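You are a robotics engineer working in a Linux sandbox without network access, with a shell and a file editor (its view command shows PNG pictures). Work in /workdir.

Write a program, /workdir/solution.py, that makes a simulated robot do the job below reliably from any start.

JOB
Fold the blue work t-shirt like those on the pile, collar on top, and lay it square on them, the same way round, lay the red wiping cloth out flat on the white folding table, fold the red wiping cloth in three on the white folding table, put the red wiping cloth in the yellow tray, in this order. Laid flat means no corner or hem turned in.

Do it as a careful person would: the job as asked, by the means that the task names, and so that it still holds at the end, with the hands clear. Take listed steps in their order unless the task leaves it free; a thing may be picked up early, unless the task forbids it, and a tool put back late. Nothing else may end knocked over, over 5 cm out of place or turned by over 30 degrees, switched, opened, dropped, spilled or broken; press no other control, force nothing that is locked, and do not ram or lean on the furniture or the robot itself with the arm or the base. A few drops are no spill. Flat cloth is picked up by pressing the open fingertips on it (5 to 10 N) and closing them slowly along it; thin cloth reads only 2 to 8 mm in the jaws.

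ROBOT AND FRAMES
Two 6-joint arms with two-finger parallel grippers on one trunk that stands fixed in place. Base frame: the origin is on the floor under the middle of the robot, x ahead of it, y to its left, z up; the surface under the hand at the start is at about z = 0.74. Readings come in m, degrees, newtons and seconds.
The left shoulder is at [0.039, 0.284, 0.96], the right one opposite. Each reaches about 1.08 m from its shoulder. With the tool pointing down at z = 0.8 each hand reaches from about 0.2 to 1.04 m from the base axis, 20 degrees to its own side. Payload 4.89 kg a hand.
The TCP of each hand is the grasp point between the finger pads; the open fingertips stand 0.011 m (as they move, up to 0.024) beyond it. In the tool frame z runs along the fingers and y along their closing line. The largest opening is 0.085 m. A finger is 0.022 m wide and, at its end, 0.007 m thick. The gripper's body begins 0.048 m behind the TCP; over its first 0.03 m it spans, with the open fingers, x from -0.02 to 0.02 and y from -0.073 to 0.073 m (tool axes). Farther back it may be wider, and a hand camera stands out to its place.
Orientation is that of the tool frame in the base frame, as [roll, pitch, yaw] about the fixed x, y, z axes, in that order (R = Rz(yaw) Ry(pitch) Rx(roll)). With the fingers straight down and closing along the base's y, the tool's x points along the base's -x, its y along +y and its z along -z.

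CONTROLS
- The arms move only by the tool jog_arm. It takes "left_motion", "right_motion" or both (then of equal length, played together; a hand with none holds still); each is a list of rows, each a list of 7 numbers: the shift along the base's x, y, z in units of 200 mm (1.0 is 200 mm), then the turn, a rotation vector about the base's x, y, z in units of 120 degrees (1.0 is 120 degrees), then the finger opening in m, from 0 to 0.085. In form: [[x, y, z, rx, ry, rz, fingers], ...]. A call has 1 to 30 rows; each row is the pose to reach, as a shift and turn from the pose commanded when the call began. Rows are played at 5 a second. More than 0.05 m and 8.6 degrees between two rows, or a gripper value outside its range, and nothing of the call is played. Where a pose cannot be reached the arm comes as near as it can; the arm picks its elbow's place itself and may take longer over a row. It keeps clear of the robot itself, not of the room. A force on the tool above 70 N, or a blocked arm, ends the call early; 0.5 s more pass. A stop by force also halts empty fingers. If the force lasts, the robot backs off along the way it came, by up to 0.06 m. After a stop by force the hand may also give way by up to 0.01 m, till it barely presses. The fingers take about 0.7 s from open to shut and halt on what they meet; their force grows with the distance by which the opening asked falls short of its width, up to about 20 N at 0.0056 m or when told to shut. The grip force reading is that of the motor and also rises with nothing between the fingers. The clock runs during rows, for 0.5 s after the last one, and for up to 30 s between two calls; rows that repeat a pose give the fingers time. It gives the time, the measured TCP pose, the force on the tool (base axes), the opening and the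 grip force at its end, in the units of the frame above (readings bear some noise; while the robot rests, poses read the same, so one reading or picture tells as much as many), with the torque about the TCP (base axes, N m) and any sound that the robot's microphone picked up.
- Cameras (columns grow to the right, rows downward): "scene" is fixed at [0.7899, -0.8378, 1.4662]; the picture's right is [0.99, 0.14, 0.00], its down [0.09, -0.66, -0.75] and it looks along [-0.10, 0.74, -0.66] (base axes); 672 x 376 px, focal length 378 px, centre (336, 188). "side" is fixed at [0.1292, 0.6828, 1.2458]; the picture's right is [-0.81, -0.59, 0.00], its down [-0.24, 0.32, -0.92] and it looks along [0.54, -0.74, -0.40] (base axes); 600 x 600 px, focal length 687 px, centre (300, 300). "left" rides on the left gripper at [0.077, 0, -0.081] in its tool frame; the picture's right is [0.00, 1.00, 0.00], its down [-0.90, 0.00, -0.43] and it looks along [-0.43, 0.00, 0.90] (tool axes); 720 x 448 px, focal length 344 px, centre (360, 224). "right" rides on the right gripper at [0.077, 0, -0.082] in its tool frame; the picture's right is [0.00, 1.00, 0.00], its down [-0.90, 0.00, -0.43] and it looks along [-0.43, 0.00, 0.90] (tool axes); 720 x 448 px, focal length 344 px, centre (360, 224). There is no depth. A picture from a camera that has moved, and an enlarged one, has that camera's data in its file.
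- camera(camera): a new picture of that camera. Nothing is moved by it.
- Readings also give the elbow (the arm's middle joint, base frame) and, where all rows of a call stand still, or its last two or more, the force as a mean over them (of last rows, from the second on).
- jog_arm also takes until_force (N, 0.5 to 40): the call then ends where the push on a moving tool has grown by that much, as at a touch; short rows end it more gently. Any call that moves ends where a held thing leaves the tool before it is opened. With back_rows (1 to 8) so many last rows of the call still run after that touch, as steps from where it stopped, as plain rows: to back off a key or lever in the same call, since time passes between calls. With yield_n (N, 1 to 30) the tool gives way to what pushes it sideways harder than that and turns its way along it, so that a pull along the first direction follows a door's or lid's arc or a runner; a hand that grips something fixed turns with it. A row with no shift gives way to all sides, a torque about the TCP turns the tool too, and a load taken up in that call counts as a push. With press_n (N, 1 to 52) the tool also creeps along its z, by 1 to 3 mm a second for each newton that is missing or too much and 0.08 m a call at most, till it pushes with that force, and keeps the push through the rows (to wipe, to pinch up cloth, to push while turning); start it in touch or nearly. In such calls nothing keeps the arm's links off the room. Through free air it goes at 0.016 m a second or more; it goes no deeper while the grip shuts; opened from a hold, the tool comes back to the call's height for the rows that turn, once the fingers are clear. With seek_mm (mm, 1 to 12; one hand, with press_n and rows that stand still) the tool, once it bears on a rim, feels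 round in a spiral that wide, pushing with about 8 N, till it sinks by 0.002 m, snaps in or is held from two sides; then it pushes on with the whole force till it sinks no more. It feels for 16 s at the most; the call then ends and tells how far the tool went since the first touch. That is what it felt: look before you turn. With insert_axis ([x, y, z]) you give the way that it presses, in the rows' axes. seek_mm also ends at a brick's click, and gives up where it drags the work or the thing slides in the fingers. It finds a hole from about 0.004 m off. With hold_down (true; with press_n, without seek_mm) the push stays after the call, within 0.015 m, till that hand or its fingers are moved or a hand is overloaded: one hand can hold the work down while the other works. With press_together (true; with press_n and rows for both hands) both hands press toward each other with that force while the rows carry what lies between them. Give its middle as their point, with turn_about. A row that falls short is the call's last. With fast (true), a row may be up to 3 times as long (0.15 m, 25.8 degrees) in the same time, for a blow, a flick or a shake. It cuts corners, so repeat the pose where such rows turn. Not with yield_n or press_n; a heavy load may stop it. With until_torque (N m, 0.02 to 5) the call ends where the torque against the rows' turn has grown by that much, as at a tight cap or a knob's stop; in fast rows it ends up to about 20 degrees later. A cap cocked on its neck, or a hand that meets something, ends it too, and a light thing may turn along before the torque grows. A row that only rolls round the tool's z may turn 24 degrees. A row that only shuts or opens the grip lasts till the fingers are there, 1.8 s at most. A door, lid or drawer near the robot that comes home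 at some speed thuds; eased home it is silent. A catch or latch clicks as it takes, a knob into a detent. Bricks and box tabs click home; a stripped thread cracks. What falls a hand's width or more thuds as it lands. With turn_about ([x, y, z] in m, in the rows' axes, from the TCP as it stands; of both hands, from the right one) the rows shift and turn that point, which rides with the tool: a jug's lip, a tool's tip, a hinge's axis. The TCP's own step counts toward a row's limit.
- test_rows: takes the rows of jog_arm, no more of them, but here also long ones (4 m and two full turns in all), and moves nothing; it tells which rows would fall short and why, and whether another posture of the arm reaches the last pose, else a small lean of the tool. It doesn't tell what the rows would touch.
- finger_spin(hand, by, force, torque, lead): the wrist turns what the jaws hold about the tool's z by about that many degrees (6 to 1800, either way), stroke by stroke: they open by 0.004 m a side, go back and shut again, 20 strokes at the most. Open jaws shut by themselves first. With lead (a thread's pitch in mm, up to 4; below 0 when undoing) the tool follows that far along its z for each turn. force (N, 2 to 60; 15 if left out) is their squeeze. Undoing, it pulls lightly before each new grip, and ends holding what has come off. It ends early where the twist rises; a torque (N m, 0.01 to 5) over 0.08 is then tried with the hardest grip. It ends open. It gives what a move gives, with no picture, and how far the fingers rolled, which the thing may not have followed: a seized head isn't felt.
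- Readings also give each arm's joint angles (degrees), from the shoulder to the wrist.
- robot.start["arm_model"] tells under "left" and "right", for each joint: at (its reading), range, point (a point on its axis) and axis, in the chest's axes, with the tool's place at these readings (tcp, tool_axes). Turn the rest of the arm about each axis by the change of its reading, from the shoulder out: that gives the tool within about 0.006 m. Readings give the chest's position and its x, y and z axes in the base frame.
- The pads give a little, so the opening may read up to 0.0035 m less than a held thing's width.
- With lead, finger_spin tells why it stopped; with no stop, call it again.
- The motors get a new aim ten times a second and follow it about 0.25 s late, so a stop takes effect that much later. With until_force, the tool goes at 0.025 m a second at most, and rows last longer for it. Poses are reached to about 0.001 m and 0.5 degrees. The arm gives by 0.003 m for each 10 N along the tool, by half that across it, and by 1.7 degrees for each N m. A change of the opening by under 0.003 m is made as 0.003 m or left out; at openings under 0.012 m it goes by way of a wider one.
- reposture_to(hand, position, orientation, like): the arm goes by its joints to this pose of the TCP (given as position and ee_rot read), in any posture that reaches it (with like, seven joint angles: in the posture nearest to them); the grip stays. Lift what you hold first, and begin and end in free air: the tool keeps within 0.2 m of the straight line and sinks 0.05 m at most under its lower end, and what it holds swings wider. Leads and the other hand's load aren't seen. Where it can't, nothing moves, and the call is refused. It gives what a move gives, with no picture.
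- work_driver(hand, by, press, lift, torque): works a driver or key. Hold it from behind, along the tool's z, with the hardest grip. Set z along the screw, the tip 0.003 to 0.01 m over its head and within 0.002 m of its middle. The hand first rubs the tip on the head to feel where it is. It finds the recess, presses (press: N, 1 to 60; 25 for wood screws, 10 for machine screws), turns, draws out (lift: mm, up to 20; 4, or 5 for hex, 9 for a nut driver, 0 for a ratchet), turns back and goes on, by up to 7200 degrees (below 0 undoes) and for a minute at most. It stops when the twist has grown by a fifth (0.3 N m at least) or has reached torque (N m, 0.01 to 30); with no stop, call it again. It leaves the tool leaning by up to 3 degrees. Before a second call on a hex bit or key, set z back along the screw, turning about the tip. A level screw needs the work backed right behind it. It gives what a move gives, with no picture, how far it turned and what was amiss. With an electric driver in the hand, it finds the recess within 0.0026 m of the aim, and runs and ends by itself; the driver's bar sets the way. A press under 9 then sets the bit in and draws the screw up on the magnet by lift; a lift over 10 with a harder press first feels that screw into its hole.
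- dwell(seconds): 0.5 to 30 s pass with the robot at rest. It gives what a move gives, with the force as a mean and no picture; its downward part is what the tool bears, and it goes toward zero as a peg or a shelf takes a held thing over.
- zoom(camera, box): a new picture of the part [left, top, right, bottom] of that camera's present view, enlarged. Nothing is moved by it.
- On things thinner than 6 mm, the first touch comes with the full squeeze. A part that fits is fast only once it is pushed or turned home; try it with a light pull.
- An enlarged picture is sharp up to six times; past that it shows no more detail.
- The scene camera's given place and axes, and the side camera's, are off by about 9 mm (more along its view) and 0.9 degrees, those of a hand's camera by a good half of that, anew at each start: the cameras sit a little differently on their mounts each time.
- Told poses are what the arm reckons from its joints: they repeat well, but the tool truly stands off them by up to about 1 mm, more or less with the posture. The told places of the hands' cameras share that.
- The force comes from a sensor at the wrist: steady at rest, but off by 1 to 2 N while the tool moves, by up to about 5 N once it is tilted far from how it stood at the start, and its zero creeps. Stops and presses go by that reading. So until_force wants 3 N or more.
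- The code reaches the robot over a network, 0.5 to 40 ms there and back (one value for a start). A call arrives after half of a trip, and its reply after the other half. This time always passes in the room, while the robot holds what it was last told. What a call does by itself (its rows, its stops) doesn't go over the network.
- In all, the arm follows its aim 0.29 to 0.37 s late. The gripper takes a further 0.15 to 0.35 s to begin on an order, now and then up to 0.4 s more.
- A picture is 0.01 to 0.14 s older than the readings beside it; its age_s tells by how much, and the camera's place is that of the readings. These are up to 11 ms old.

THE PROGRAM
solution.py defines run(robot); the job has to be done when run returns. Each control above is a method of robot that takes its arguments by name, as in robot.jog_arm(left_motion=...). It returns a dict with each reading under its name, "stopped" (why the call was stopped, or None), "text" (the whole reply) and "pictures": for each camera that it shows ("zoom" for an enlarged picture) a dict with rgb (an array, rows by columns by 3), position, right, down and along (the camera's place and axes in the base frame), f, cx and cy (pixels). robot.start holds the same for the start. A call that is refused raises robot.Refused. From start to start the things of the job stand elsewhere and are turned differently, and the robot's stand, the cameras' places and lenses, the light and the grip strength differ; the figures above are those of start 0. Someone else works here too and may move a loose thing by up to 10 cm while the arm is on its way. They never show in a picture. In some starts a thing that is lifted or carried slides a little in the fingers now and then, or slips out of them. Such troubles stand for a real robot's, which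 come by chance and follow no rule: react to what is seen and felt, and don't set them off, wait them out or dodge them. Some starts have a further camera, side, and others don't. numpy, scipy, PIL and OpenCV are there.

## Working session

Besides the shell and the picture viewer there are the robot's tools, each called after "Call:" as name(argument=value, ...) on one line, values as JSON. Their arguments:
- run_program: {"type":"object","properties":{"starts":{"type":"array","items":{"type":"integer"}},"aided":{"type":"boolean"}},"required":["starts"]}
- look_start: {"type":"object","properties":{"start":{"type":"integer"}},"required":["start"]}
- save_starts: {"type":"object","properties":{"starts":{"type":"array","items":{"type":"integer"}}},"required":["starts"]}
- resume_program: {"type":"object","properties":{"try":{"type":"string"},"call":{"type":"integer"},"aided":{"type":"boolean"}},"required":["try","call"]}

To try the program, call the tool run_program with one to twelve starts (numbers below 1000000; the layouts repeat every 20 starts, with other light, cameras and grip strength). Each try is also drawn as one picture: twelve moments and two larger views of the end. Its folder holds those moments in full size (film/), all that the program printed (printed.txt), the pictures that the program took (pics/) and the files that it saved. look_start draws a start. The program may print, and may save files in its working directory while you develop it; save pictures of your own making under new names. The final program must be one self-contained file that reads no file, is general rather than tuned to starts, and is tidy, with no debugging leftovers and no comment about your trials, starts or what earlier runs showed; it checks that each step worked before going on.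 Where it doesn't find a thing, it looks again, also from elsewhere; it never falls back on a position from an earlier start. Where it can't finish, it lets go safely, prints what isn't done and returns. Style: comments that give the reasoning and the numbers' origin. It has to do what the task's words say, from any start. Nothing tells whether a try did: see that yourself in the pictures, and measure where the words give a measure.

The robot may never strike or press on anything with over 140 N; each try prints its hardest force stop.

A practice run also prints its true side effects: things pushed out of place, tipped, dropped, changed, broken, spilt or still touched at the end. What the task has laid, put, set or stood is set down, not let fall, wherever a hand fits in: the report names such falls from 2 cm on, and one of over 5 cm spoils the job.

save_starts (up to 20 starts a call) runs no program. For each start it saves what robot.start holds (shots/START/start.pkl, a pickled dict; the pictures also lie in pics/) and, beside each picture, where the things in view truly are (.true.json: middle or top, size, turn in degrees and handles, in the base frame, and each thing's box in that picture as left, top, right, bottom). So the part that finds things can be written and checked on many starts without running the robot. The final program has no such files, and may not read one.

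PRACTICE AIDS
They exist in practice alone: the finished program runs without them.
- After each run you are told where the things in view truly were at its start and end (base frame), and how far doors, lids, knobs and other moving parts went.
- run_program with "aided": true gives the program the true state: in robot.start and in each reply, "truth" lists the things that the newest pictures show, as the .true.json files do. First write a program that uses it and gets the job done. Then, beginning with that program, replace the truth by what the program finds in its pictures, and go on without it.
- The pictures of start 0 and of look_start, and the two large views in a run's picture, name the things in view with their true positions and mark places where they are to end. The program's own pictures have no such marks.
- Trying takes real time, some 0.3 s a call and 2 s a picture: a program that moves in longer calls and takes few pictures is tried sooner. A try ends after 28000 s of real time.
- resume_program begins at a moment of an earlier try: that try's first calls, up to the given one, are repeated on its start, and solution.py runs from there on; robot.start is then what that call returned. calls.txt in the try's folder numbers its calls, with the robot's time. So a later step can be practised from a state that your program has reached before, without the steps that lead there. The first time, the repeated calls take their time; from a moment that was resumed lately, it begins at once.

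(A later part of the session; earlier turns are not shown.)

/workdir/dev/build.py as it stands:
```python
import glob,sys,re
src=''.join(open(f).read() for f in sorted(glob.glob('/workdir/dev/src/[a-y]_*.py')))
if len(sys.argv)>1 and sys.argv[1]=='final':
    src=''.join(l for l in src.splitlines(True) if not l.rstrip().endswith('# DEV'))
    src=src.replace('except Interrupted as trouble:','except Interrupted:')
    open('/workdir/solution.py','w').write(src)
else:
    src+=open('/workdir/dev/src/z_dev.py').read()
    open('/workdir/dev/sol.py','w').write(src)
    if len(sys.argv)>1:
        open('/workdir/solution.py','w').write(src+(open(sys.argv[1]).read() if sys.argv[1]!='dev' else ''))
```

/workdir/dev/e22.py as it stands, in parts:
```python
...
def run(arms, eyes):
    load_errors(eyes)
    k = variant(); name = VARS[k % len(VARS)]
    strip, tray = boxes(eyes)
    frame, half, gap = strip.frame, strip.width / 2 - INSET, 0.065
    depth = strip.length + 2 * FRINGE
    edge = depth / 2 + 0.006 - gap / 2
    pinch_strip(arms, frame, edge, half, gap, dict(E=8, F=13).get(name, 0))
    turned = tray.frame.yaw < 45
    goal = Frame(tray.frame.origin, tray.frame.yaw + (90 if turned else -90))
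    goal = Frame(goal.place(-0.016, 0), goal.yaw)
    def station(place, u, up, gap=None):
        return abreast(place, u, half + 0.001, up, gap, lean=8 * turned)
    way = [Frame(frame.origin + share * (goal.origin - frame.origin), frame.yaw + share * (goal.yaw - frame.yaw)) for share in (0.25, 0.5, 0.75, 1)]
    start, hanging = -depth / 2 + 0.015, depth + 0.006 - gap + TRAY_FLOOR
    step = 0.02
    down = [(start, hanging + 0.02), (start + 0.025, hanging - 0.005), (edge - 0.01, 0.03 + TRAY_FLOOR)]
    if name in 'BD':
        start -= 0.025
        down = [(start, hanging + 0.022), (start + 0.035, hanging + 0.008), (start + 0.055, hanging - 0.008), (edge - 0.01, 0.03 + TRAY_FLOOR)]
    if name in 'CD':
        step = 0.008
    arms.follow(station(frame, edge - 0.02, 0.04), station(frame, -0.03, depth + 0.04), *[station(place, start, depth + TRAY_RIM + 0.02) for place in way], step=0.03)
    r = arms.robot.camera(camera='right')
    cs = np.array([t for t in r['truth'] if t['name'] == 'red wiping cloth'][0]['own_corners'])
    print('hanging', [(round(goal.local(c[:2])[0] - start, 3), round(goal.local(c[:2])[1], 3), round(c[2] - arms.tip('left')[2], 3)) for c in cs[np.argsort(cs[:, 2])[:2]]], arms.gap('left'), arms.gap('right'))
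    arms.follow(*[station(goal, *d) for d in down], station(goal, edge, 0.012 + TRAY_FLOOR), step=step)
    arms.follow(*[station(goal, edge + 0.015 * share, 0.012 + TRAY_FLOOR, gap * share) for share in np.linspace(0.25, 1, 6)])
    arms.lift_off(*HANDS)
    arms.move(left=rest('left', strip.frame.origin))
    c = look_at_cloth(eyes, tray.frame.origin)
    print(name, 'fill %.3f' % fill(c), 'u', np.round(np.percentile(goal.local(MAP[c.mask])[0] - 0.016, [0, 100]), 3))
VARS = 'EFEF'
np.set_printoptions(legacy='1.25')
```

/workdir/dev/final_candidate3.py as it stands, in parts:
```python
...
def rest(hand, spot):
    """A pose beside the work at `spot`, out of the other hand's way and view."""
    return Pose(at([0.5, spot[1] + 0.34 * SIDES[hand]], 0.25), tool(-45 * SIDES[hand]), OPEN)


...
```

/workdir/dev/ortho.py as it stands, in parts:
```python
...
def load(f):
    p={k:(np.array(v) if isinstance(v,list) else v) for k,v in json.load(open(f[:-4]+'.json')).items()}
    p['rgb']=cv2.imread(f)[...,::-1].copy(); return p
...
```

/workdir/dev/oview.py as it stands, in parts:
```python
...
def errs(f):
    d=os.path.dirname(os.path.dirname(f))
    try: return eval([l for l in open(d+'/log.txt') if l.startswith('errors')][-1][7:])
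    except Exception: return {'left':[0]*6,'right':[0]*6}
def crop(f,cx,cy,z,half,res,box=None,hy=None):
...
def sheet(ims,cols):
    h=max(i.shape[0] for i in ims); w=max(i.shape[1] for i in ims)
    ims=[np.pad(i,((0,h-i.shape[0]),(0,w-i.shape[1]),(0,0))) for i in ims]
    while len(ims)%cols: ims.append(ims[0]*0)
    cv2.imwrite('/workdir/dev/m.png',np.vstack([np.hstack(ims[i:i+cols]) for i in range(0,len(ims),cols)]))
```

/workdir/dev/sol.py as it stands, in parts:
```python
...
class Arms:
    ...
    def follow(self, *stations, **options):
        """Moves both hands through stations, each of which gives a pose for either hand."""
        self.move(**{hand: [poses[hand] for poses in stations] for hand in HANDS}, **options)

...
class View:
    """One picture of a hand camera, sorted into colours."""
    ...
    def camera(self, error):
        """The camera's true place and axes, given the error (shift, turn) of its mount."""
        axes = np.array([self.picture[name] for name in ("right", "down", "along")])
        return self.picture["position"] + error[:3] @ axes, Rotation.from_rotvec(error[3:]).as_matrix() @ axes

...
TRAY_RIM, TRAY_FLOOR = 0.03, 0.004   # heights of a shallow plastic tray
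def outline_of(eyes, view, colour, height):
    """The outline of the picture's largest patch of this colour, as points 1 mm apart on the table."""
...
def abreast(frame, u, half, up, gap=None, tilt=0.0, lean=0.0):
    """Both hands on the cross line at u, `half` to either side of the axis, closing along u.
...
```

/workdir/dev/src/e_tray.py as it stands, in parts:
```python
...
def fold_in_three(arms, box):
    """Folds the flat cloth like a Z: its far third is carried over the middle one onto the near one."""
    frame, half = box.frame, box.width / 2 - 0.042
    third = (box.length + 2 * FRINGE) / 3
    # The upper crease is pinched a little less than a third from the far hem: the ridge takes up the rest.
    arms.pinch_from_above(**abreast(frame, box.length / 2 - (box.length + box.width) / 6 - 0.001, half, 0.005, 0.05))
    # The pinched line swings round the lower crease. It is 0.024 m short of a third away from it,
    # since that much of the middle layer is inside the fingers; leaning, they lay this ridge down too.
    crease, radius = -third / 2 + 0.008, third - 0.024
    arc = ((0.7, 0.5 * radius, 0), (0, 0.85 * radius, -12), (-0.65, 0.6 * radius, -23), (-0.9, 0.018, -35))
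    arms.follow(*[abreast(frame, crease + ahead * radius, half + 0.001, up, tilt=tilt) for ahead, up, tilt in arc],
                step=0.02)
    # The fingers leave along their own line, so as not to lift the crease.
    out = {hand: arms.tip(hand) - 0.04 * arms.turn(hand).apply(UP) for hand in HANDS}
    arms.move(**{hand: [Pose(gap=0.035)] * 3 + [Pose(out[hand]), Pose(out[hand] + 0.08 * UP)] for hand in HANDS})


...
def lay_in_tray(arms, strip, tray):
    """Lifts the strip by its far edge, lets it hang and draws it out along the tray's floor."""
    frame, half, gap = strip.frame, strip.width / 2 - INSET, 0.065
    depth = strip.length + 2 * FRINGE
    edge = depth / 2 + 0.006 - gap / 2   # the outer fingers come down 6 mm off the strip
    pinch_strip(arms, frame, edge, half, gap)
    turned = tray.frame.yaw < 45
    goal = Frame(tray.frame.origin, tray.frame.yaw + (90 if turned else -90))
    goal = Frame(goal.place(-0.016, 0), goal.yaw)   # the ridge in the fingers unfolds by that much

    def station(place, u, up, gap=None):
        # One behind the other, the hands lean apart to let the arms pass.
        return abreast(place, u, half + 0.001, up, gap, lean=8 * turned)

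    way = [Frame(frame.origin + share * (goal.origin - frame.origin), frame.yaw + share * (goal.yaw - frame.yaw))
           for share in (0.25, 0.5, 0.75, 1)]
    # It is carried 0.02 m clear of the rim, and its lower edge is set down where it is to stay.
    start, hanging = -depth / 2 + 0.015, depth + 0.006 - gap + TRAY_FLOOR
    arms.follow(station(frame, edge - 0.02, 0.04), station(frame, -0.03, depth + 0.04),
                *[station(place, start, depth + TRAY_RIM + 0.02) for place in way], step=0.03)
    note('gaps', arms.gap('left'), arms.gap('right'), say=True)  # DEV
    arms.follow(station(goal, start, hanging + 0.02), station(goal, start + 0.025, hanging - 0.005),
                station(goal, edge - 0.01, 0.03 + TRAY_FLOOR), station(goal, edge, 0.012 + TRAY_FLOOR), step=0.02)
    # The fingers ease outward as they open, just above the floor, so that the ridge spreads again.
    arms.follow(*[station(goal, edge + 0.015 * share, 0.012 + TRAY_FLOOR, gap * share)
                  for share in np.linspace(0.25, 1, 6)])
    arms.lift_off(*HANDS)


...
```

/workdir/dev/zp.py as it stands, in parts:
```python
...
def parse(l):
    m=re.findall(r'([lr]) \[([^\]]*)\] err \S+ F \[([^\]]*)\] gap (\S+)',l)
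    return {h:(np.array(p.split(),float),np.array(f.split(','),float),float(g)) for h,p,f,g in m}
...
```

```bash
cd /workdir/dev; cat > v23.py <<'E'
import sys,glob; sys.path.insert(0,'/workdir/dev')
from oview import *
import sol
class E: pass
def enh(im):
    g=cv2.cvtColor(im,cv2.COLOR_BGR2LAB); g[...,0]=cv2.createCLAHE(2.5,(2,2)).apply(g[...,0]); return cv2.cvtColor(g,cv2.COLOR_LAB2BGR)
ims=[]
for r in sys.argv[1:]:
    d=glob.glob('/workdir/runs/%s_*'%r)[0]
    fs=sorted(glob.glob(d+'/pics/*right.png')); e=E(); e.error={h:np.array(x) for h,x in errs(fs[0]).items()}
    for f in fs[-2:]:
        o=sol.outline_of(e,sol.View('right',load(f)),'red',0.003); c=(o.max(0)+o.min(0))/2
        ims.append(enh(crop(f,*c,0.745,0.15,0.0008)))
sheet(ims,4)
E
python3 v23.py 101; grep gaps ../runs/101_*/log.txt
```

```text
gaps 0.008 0.009
gaps 0.005 0.007
```

View /workdir/dev/m.png

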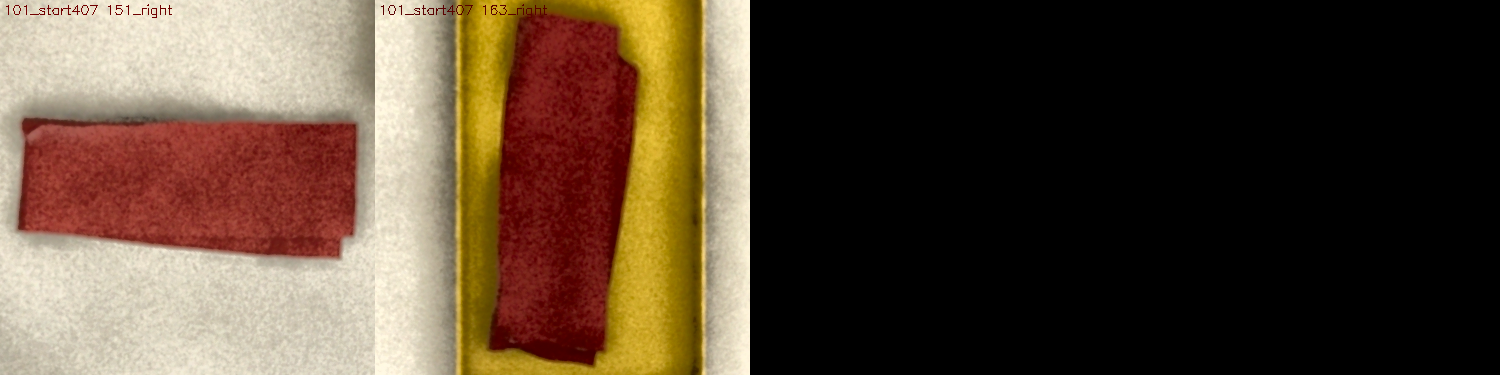

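```bash
cd /workdir/dev; sed -i 's/^VARS = .*/VARS = [(0.001, 0.001, 0.024), (0.0, -0.004, 0.026)]/' e23.py; rm -rf var/*; python3 build.py e23.py
```

```text
(no output)
```

Call:
resume_program(try="093_start407", call=97, aided=true)

```text
start 407: the program ran to its end; ended at 294 s after 32 calls; force stops 0; side effects: none; picture: runs/102_start407/film.png
truly, at the start (base frame, m): blue work t-shirt middle [0.618, 0.21, 0.742], its own corners (two of the hem, then the upper outer ends) [[0.251, 0.459, 0.742], [0.251, -0.039, 0.742], [0.8, -0.152, 0.741], [0.8, 0.572, 0.741]], the middle of its top edge [0.932, 0.21, 0.742], 100% lying open; red wiping cloth middle [0.482, -0.16, 0.757], its own corners [[0.422, -0.105, 0.741], [0.376, -0.196, 0.741], [0.614, -0.207, 0.773], [0.478, -0.05, 0.741]], 33% lying open; white folding table top [0.605, 0.212, 0.74], turned 90.0 degrees; wiper tray top [0.755, -0.295, 0.744], turned -90.0 degrees; yellow tray middle [0.755, -0.295, 0.755], turned -90.0 degrees
truly, at the end (base frame, m): blue work t-shirt middle [0.405, 0.65, 0.793], its own corners (two of the hem, then the upper outer ends) [[0.541, 0.768, 0.781], [0.551, 0.625, 0.791], [0.473, 0.666, 0.785], [0.472, 0.669, 0.795]], the middle of its top edge [0.576, 0.667, 0.781], 28% lying open; red wiping cloth middle [0.683, -0.192, 0.747], its own corners [[0.815, -0.145, 0.748], [0.561, -0.141, 0.755], [0.548, -0.256, 0.745], [0.812, -0.251, 0.745]], 39% lying open; white folding table top [0.605, 0.212, 0.74], turned 90.0 degrees; wiper tray top [0.679, -0.198, 0.744], turned -90.0 degrees; folded blue t-shirt middle [0.425, 0.644, 0.769], turned -84.0 degrees; folded blue t-shirt middle [0.43, 0.649, 0.75], turned -86.0 degrees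; yellow tray middle [0.679, -0.198, 0.755], turned -90.0 degrees
(0.001, 0.001, 0.024) flat 0.293 0.263 strip 0.111 0.268 fill 0.963 [[0.503, -0.072, 0.742], [0.503, 0.188, 0.752], [0.396, 0.196, 0.741], [0.395, -0.065, 0.741]] 0.39
in tray 0.266 0.108 fill 0.957
```

Call:
resume_program(try="093_start407", call=97, aided=true)

```text
start 407: the program ran to its end; ended at 299 s after 32 calls; force stops 0; side effects: none; picture: runs/103_start407/film.png
truly, at the start (base frame, m): blue work t-shirt middle [0.618, 0.21, 0.742], its own corners (two of the hem, then the upper outer ends) [[0.251, 0.459, 0.742], [0.251, -0.039, 0.742], [0.8, -0.152, 0.741], [0.8, 0.572, 0.741]], the middle of its top edge [0.932, 0.21, 0.742], 100% lying open; red wiping cloth middle [0.482, -0.16, 0.757], its own corners [[0.422, -0.105, 0.741], [0.376, -0.196, 0.741], [0.614, -0.207, 0.773], [0.478, -0.05, 0.741]], 33% lying open; white folding table top [0.605, 0.212, 0.74], turned 90.0 degrees; wiper tray top [0.755, -0.295, 0.744], turned -90.0 degrees; yellow tray middle [0.755, -0.295, 0.755], turned -90.0 degrees
truly, at the end (base frame, m): blue work t-shirt middle [0.405, 0.65, 0.793], its own corners (two of the hem, then the upper outer ends) [[0.541, 0.768, 0.781], [0.551, 0.625, 0.791], [0.473, 0.666, 0.785], [0.472, 0.669, 0.795]], the middle of its top edge [0.576, 0.667, 0.781], 28% lying open; red wiping cloth middle [0.679, -0.189, 0.747], its own corners [[0.812, -0.142, 0.746], [0.554, -0.145, 0.759], [0.545, -0.253, 0.745], [0.808, -0.246, 0.745]], 39% lying open; white folding table top [0.605, 0.212, 0.74], turned 90.0 degrees; wiper tray top [0.677, -0.197, 0.744], turned -90.0 degrees; folded blue t-shirt middle [0.425, 0.644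, 0.769], turned -84.0 degrees; folded blue t-shirt middle [0.43, 0.649, 0.75], turned -86.0 degrees; yellow tray middle [0.677, -0.197, 0.755], turned -90.0 degrees
(0.0, -0.004, 0.026) flat 0.293 0.263 strip 0.112 0.268 fill 0.963 [[0.501, -0.071, 0.742], [0.498, 0.188, 0.752], [0.388, 0.194, 0.741], [0.392, -0.067, 0.741]] 0.4
in tray 0.267 0.107 fill 0.956
```

```bash
cd /workdir/dev; python3 v23.py 102 103; grep gaps ../runs/10[23]_*/log.txt; grep -h "TRUTH red\| real" ../runs/102_*/log.txt | head -14 | cut -c1-200
```

```text
../runs/102_start407/log.txt:gaps 0.007 0.011
../runs/102_start407/log.txt:gaps 0.006 0.006
../runs/103_start407/log.txt:gaps 0.008 0.008
../runs/103_start407/log.txt:gaps 0.007 0.007
219.6 real   1 rows  2 r [0.538 0.05  1.164] err 0.001 F [0.0, 0.0, -0.2] gap 0.0851   
224.6 real   6 rows 20 l [0.599 0.151 0.771] err 0.001 F [0.1, -0.1, -0.3] gap 0.0501 r [ 0.597 -0.029  0.771] err 0.000 F [-0.1, 0.2, -0.1] gap 0.0501   
225.7 real   1 rows  2 l [0.6   0.15  0.741] err 0.001 F [0.2, 0.0, 0.1] gap 0.0501 r [ 0.597 -0.028  0.742] err 0.001 F [-0.1, 0.4, 0.1] gap 0.0501   
233.3 real  23 rows  7 l [0.6   0.15  0.741] err 0.000 F [0.9, 1.4, 6.8] gap 0.0067 r [ 0.597 -0.028  0.741] err 0.001 F [0.9, 0.3, 6.4] gap 0.0025 {'press_n': 7, 'insert_axis': [0, 0, -1]}  
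236.1 real  12 rows 11 l [0.433 0.154 0.755] err 0.003 F [0.0, 0.3, -0.2] gap 0.0020 r [ 0.431 -0.027  0.755] err 0.003 F [0.0, 0.3, 0.3] gap 0.0025   
238.6 real   6 rows  6 l [0.41  0.155 0.867] err 0.000 F [-0.3, 0.1, 0.0] gap 0.0353 r [ 0.408 -0.027  0.868] err 0.001 F [0.1, 0.5, -0.3] gap 0.0353   
240.6 real   1 rows  7 l [0.5   0.402 0.99 ] err 0.000 F [0.3, -0.1, -0.7] gap 0.0851   
245.0 real   3 rows 19 r [0.474 0.089 1.158] err 0.001 F [-0.4, -0.1, -0.3] gap 0.0851   
248.5 real   4 rows 12 r [ 0.723 -0.306  1.165] err 0.001 F [-0.1, -0.6, -0.4] gap 0.0851   
251.4 real   3 rows 10 r [ 0.756 -0.202  0.784] err 0.001 F [-0.2, 0.3, 0.4] gap 0.0260   
253.3 real   1 rows  1 r [ 0.756 -0.204  0.754] err 0.001 F [-0.2, 0.3, 0.3] gap 0.0260 {'until_force': 5}  
254.7 real   1 rows  2 r [ 0.756 -0.204  0.754] err 0.000 F [-0.3, 0.0, 0.7] gap 0.0028   
256.5 real   2 rows  6 r [ 0.68  -0.104  0.753] err 0.000 F [-0.6, 0.1, 1.1] gap 0.0028   
258.6 real   1 rows  5 r [ 0.68  -0.105  0.854] err 0.000 F [0.0, 0.2, -0.2] gap 0.0260   
```

View /workdir/dev/m.png

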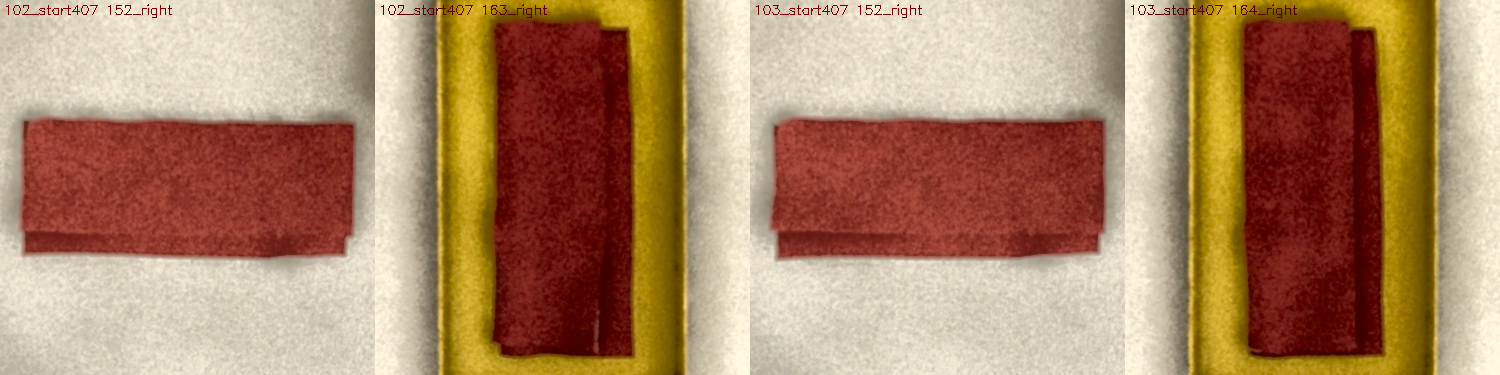

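```bash
cd /workdir/dev; python3 - <<'E'
s=open('e22.py').read()
s=s.replace("dict(E=8, F=13).get(name, 0)","0")
s=s.replace("""    def station(place, u, up, gap=None):
        return abreast(place, u, half + 0.001, up, gap, lean=8 * turned)
""","""    def station(place, u, up, gap=None, tilt=0):
        return abreast(place, u, half + 0.001, up, gap, tilt, lean=8 * turned)
""")
a=s.index("    step = 0.02\n"); b=s.index("    arms.follow(station(frame, edge - 0.02")
s=s[:a]+"""    step = 0.02; T = 30
    start += 0.005
    down = [(start, hanging + 0.02, None, T), (start + 0.022, hanging - 0.005, None, T), (edge - 0.01, 0.03 + TRAY_FLOOR, None, T / 2)]
"""+s[b:]
s=s.replace("    r = arms.robot.camera(camera='right')\n    cs =","    for tl in (0, T):\n      if tl: arms.follow(station(goal, start, depth + TRAY_RIM + 0.02, None, tl))\n      r = arms.robot.camera(camera='right')\n      cs =").replace("    print('hanging'","      print('hanging'")
s=s.replace("VARS = 'EFEF'","VARS = 'T'")
open('e24.py','w').write(s)
E
tail -28 e24.py | cut -c1-170; rm -rf var/*; python3 build.py e24.py
```

```text
    frame, half, gap = strip.frame, strip.width / 2 - INSET, 0.065
    depth = strip.length + 2 * FRINGE
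    edge = depth / 2 + 0.006 - gap / 2
    pinch_strip(arms, frame, edge, half, gap, 0)
    turned = tray.frame.yaw < 45
    goal = Frame(tray.frame.origin, tray.frame.yaw + (90 if turned else -90))
    goal = Frame(goal.place(-0.016, 0), goal.yaw)
    def station(place, u, up, gap=None, tilt=0):
        return abreast(place, u, half + 0.001, up, gap, tilt, lean=8 * turned)
    way = [Frame(frame.origin + share * (goal.origin - frame.origin), frame.yaw + share * (goal.yaw - frame.yaw)) for share in (0.25, 0.5, 0.75, 1)]
    start, hanging = -depth / 2 + 0.015, depth + 0.006 - gap + TRAY_FLOOR
    step = 0.02; T = 30
    start += 0.005
    down = [(start, hanging + 0.02, None, T), (start + 0.022, hanging - 0.005, None, T), (edge - 0.01, 0.03 + TRAY_FLOOR, None, T / 2)]
    arms.follow(station(frame, edge - 0.02, 0.04), station(frame, -0.03, depth + 0.04), *[station(place, start, depth + TRAY_RIM + 0.02) for place in way], step=0.03)
    for tl in (0, T):
      if tl: arms.follow(station(goal, start, depth + TRAY_RIM + 0.02, None, tl))
      r = arms.robot.camera(camera='right')
      cs = np.array([t for t in r['truth'] if t['name'] == 'red wiping cloth'][0]['own_corners'])
      print('hanging', [(round(goal.local(c[:2])[0] - start, 3), round(goal.local(c[:2])[1], 3), round(c[2] - arms.tip('left')[2], 3)) for c in cs[np.argsort(cs[:, 2])[:2
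    arms.follow(*[station(goal, *d) for d in down], station(goal, edge, 0.012 + TRAY_FLOOR), step=step)
    arms.follow(*[station(goal, edge + 0.015 * share, 0.012 + TRAY_FLOOR, gap * share) for share in np.linspace(0.25, 1, 6)])
    arms.lift_off(*HANDS)
    arms.move(left=rest('left', strip.frame.origin))
    c = look_at_cloth(eyes, tray.frame.origin)
    print(name, 'fill %.3f' % fill(c), 'u', np.round(np.percentile(goal.local(MAP[c.mask])[0] - 0.016, [0, 100]), 3))
VARS = 'T'
np.set_printoptions(legacy='1.25')
```

Call:
resume_program(try="093_start407", call=116, aided=true)

```text
start 407: the program ran to its end; ended at 299 s after 13 calls; force stops 0; side effects: none; picture: runs/104_start407/film.png
truly, at the start (base frame, m): blue work t-shirt middle [0.618, 0.21, 0.742], its own corners (two of the hem, then the upper outer ends) [[0.251, 0.459, 0.742], [0.251, -0.039, 0.742], [0.8, -0.152, 0.741], [0.8, 0.572, 0.741]], the middle of its top edge [0.932, 0.21, 0.742], 100% lying open; red wiping cloth middle [0.482, -0.16, 0.757], its own corners [[0.422, -0.105, 0.741], [0.376, -0.196, 0.741], [0.614, -0.207, 0.773], [0.478, -0.05, 0.741]], 33% lying open; white folding table top [0.605, 0.212, 0.74], turned 90.0 degrees; wiper tray top [0.755, -0.295, 0.744], turned -90.0 degrees; yellow tray middle [0.755, -0.295, 0.755], turned -90.0 degrees
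truly, at the end (base frame, m): blue work t-shirt middle [0.405, 0.65, 0.793], its own corners (two of the hem, then the upper outer ends) [[0.541, 0.768, 0.781], [0.551, 0.625, 0.791], [0.473, 0.666, 0.785], [0.472, 0.669, 0.795]], the middle of its top edge [0.576, 0.667, 0.781], 28% lying open; red wiping cloth middle [0.682, -0.192, 0.748], its own corners [[0.815, -0.156, 0.747], [0.554, -0.148, 0.758], [0.553, -0.258, 0.745], [0.815, -0.241, 0.745]], 38% lying open; white folding table top [0.605, 0.212, 0.74], turned 90.0 degrees; wiper tray top [0.679, -0.197, 0.744], turned -90.0 degrees; folded blue t-shirt middle [0.425, 0.644, 0.769], turned -84.0 degrees; folded blue t-shirt middle [0.43, 0.649, 0.75], turned -86.0 degrees; yellow tray middle [0.679, -0.197, 0.755], turned -90.0 degrees
gaps 0.0084 0.0067
hanging [(-0.001, 0.127, -0.084), (0.0, -0.128, -0.065)] 0.0076 0.0053
hanging [(-0.014, 0.125, -0.082), (-0.017, -0.13, -0.062)] 0.0073 0.0053
T fill 0.919 u [-0.057  0.053]
```

Call:
resume_program(try="093_start407", call=116, aided=true)

```text
start 407: the program ran to its end; ended at 296 s after 13 calls; force stops 0; side effects: none; picture: runs/105_start407/film.png
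truly, at the start (base frame, m): blue work t-shirt middle [0.618, 0.21, 0.742], its own corners (two of the hem, then the upper outer ends) [[0.251, 0.459, 0.742], [0.251, -0.039, 0.742], [0.8, -0.152, 0.741], [0.8, 0.572, 0.741]], the middle of its top edge [0.932, 0.21, 0.742], 100% lying open; red wiping cloth middle [0.482, -0.16, 0.757], its own corners [[0.422, -0.105, 0.741], [0.376, -0.196, 0.741], [0.614, -0.207, 0.773], [0.478, -0.05, 0.741]], 33% lying open; white folding table top [0.605, 0.212, 0.74], turned 90.0 degrees; wiper tray top [0.755, -0.295, 0.744], turned -90.0 degrees; yellow tray middle [0.755, -0.295, 0.755], turned -90.0 degrees
truly, at the end (base frame, m): blue work t-shirt middle [0.405, 0.65, 0.793], its own corners (two of the hem, then the upper outer ends) [[0.541, 0.768, 0.781], [0.551, 0.625, 0.791], [0.473, 0.666, 0.785], [0.472, 0.669, 0.795]], the middle of its top edge [0.576, 0.667, 0.781], 28% lying open; red wiping cloth middle [0.678, -0.189, 0.749], its own corners [[0.81, -0.148, 0.75], [0.553, -0.145, 0.755], [0.548, -0.256, 0.745], [0.805, -0.236, 0.745]], 36% lying open; white folding table top [0.605, 0.212, 0.74], turned 90.0 degrees; wiper tray top [0.679, -0.197, 0.744], turned -90.0 degrees; folded blue t-shirt middle [0.425, 0.644, 0.769], turned -84.0 degrees; folded blue t-shirt middle [0.43, 0.649, 0.75], turned -86.0 degrees; yellow tray middle [0.679, -0.197, 0.755], turned -90.0 degrees
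gaps 0.0109 0.0073
hanging [(0.001, 0.127, -0.086), (0.023, -0.112, -0.069)] 0.0064 0.0053
hanging [(-0.018, 0.126, -0.084), (0.004, -0.115, -0.072)] 0.0064 0.0053
T fill 0.882 u [-0.055  0.053]
```

Call:
resume_program(try="093_start407", call=116, aided=true)

```text
start 407: the program ran to its end; ended at 294 s after 13 calls; force stops 0; side effects: none; picture: runs/106_start407/film.png
truly, at the start (base frame, m): blue work t-shirt middle [0.618, 0.21, 0.742], its own corners (two of the hem, then the upper outer ends) [[0.251, 0.459, 0.742], [0.251, -0.039, 0.742], [0.8, -0.152, 0.741], [0.8, 0.572, 0.741]], the middle of its top edge [0.932, 0.21, 0.742], 100% lying open; red wiping cloth middle [0.482, -0.16, 0.757], its own corners [[0.422, -0.105, 0.741], [0.376, -0.196, 0.741], [0.614, -0.207, 0.773], [0.478, -0.05, 0.741]], 33% lying open; white folding table top [0.605, 0.212, 0.74], turned 90.0 degrees; wiper tray top [0.755, -0.295, 0.744], turned -90.0 degrees; yellow tray middle [0.755, -0.295, 0.755], turned -90.0 degrees
truly, at the end (base frame, m): blue work t-shirt middle [0.405, 0.65, 0.793], its own corners (two of the hem, then the upper outer ends) [[0.541, 0.768, 0.781], [0.551, 0.625, 0.791], [0.473, 0.666, 0.785], [0.472, 0.669, 0.795]], the middle of its top edge [0.576, 0.667, 0.781], 28% lying open; red wiping cloth middle [0.681, -0.188, 0.747], its own corners [[0.809, -0.135, 0.747], [0.555, -0.145, 0.755], [0.553, -0.257, 0.745], [0.812, -0.242, 0.745]], 38% lying open; white folding table top [0.605, 0.212, 0.74], turned 90.0 degrees; wiper tray top [0.679, -0.197, 0.744], turned -90.0 degrees; folded blue t-shirt middle [0.425, 0.644, 0.769], turned -84.0 degrees; folded blue t-shirt middle [0.43, 0.649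, 0.75], turned -86.0 degrees; yellow tray middle [0.679, -0.197, 0.755], turned -90.0 degrees
gaps 0.0101 0.0056
hanging [(-0.006, 0.122, -0.083), (0.02, -0.123, -0.054)] 0.0067 0.0053
hanging [(-0.017, 0.122, -0.08), (0.007, -0.128, -0.056)] 0.0067 0.0048
T fill 0.950 u [-0.055  0.059]
```

```bash
cd /workdir/dev; python3 - <<'E'
import sys,glob
from oview import *
def enh(im):
    g=cv2.cvtColor(im,cv2.COLOR_BGR2LAB); g[...,0]=cv2.createCLAHE(3,(2,2)).apply(g[...,0]); return cv2.cvtColor(g,cv2.COLOR_LAB2BGR)
ims=[]
for r in '094 095 096 097 098 099 100 104 105 106'.split():
    d=glob.glob('/workdir/runs/%s_*'%r)[0]
    ims.append(enh(crop(sorted(glob.glob(d+'/pics/*right.png'))[-1],0.68,-0.195,0.745,0.16,0.0008,hy=0.1)))
sheet(ims,5)
E
```

```text
(no output)
```

View /workdir/dev/m.png

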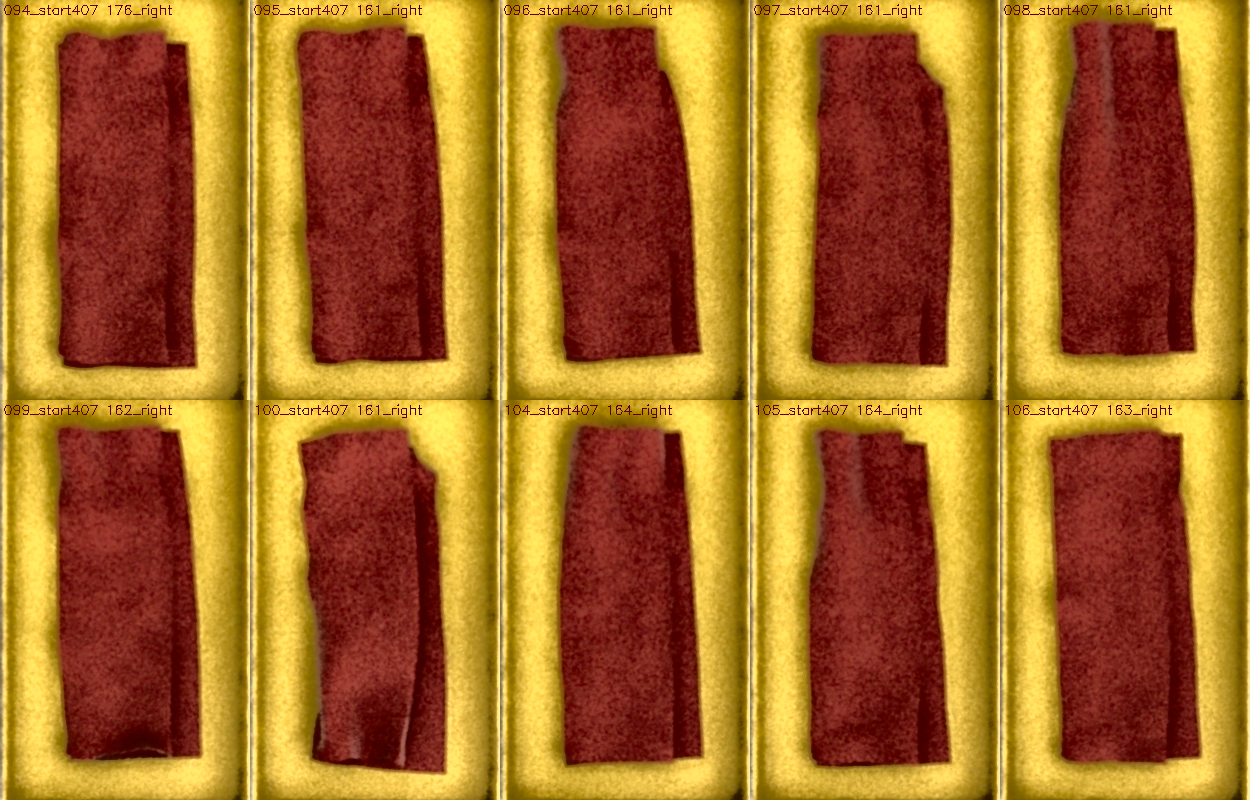

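```bash
cd /workdir/dev; python3 - <<'E'
def sub(f,a,b):
    s=open(f).read(); assert s.count(a)==1,(f,a,s.count(a)); open(f,'w').write(s.replace(a,b))
f='src/e_tray.py'
sub(f,'''    def station(place, u, up, gap=None):
        # One behind the other, the hands lean apart to let the arms pass.
        return abreast(place, u, half + 0.001, up, gap, lean=8 * turned)
''','''    def station(place, u, up, gap=None, tilt=0):
        # One behind the other, the hands lean apart to let the arms pass.
        return abreast(place, u, half + 0.001, up, gap, tilt, lean=8 * turned)
''')
sub(f,'''    start, hanging = -depth / 2 + 0.015, depth + 0.006 - gap + TRAY_FLOOR
    arms.follow(station(frame, edge - 0.02, 0.04), station(frame, -0.03, depth + 0.04),
                *[station(place, start, depth + TRAY_RIM + 0.02) for place in way], step=0.03)
''','''    start, high, hanging = -depth / 2 + 0.02, depth + TRAY_RIM + 0.02, depth + 0.006 - gap + TRAY_FLOOR
    arms.follow(station(frame, edge - 0.02, 0.04), station(frame, -0.03, depth + 0.04),
                *[station(place, start, high) for place in way], step=0.03)
    # The pinch flares the lower corners forward by some 2 cm, where they would land turned under.
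    # Fingertips that trail by 30 degrees take that back.
    arms.follow(station(goal, start, high, tilt=30))
''')
sub(f,'''    arms.follow(station(goal, start, hanging + 0.02), station(goal, start + 0.025, hanging - 0.005),
                station(goal, edge - 0.01, 0.03 + TRAY_FLOOR), station(goal, edge, 0.012 + TRAY_FLOOR), step=0.02)
''','''    way = ((start, hanging + 0.02, 30), (start + 0.022, hanging - 0.005, 30),
           (edge - 0.01, 0.03 + TRAY_FLOOR, 15), (edge, 0.012 + TRAY_FLOOR, 0))
    arms.follow(*[station(goal, u, up, tilt=tilt) for u, up, tilt in way], step=0.02)
''')
sub('src/e_tray.py',"    # The upper crease is pinched a little less than a third from the far hem: the ridge takes up the rest.\n","    # The upper crease is pinched a little less than a third from the far hem: the ridge takes up the rest.\n")
E
python3 build.py; python3 build.py final; diff final_candidate3.py ../solution.py; awk 'length>120' ../solution.py; python3 -c "import ast;ast.parse(open('/workdir/solution.py').read())"; cp ../solution.py final_candidate4.py; md5sum ../solution.py
```

```text
1338c1338
<     def station(place, u, up, gap=None):
---
>     def station(place, u, up, gap=None, tilt=0):
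1340c1340
<         return abreast(place, u, half + 0.001, up, gap, lean=8 * turned)
---
>         return abreast(place, u, half + 0.001, up, gap, tilt, lean=8 * turned)
1345c1345
<     start, hanging = -depth / 2 + 0.015, depth + 0.006 - gap + TRAY_FLOOR
---
>     start, high, hanging = -depth / 2 + 0.02, depth + TRAY_RIM + 0.02, depth + 0.006 - gap + TRAY_FLOOR
1347,1349c1347,1353
<                 *[station(place, start, depth + TRAY_RIM + 0.02) for place in way], step=0.03)
<     arms.follow(station(goal, start, hanging + 0.02), station(goal, start + 0.025, hanging - 0.005),
<                 station(goal, edge - 0.01, 0.03 + TRAY_FLOOR), station(goal, edge, 0.012 + TRAY_FLOOR), step=0.02)
---
>                 *[station(place, start, high) for place in way], step=0.03)
>     # The pinch flares the lower corners forward by some 2 cm, where they would land turned under.
>     # Fingertips that trail by 30 degrees take that back.
>     arms.follow(station(goal, start, high, tilt=30))
>     way = ((start, hanging + 0.02, 30), (start + 0.022, hanging - 0.005, 30),
>            (edge - 0.01, 0.03 + TRAY_FLOOR, 15), (edge, 0.012 + TRAY_FLOOR, 0))
>     arms.follow(*[station(goal, u, up, tilt=tilt) for u, up, tilt in way], step=0.02)
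22e74efeee7cafdfde373e0aa4ca61a2  ../solution.py
```

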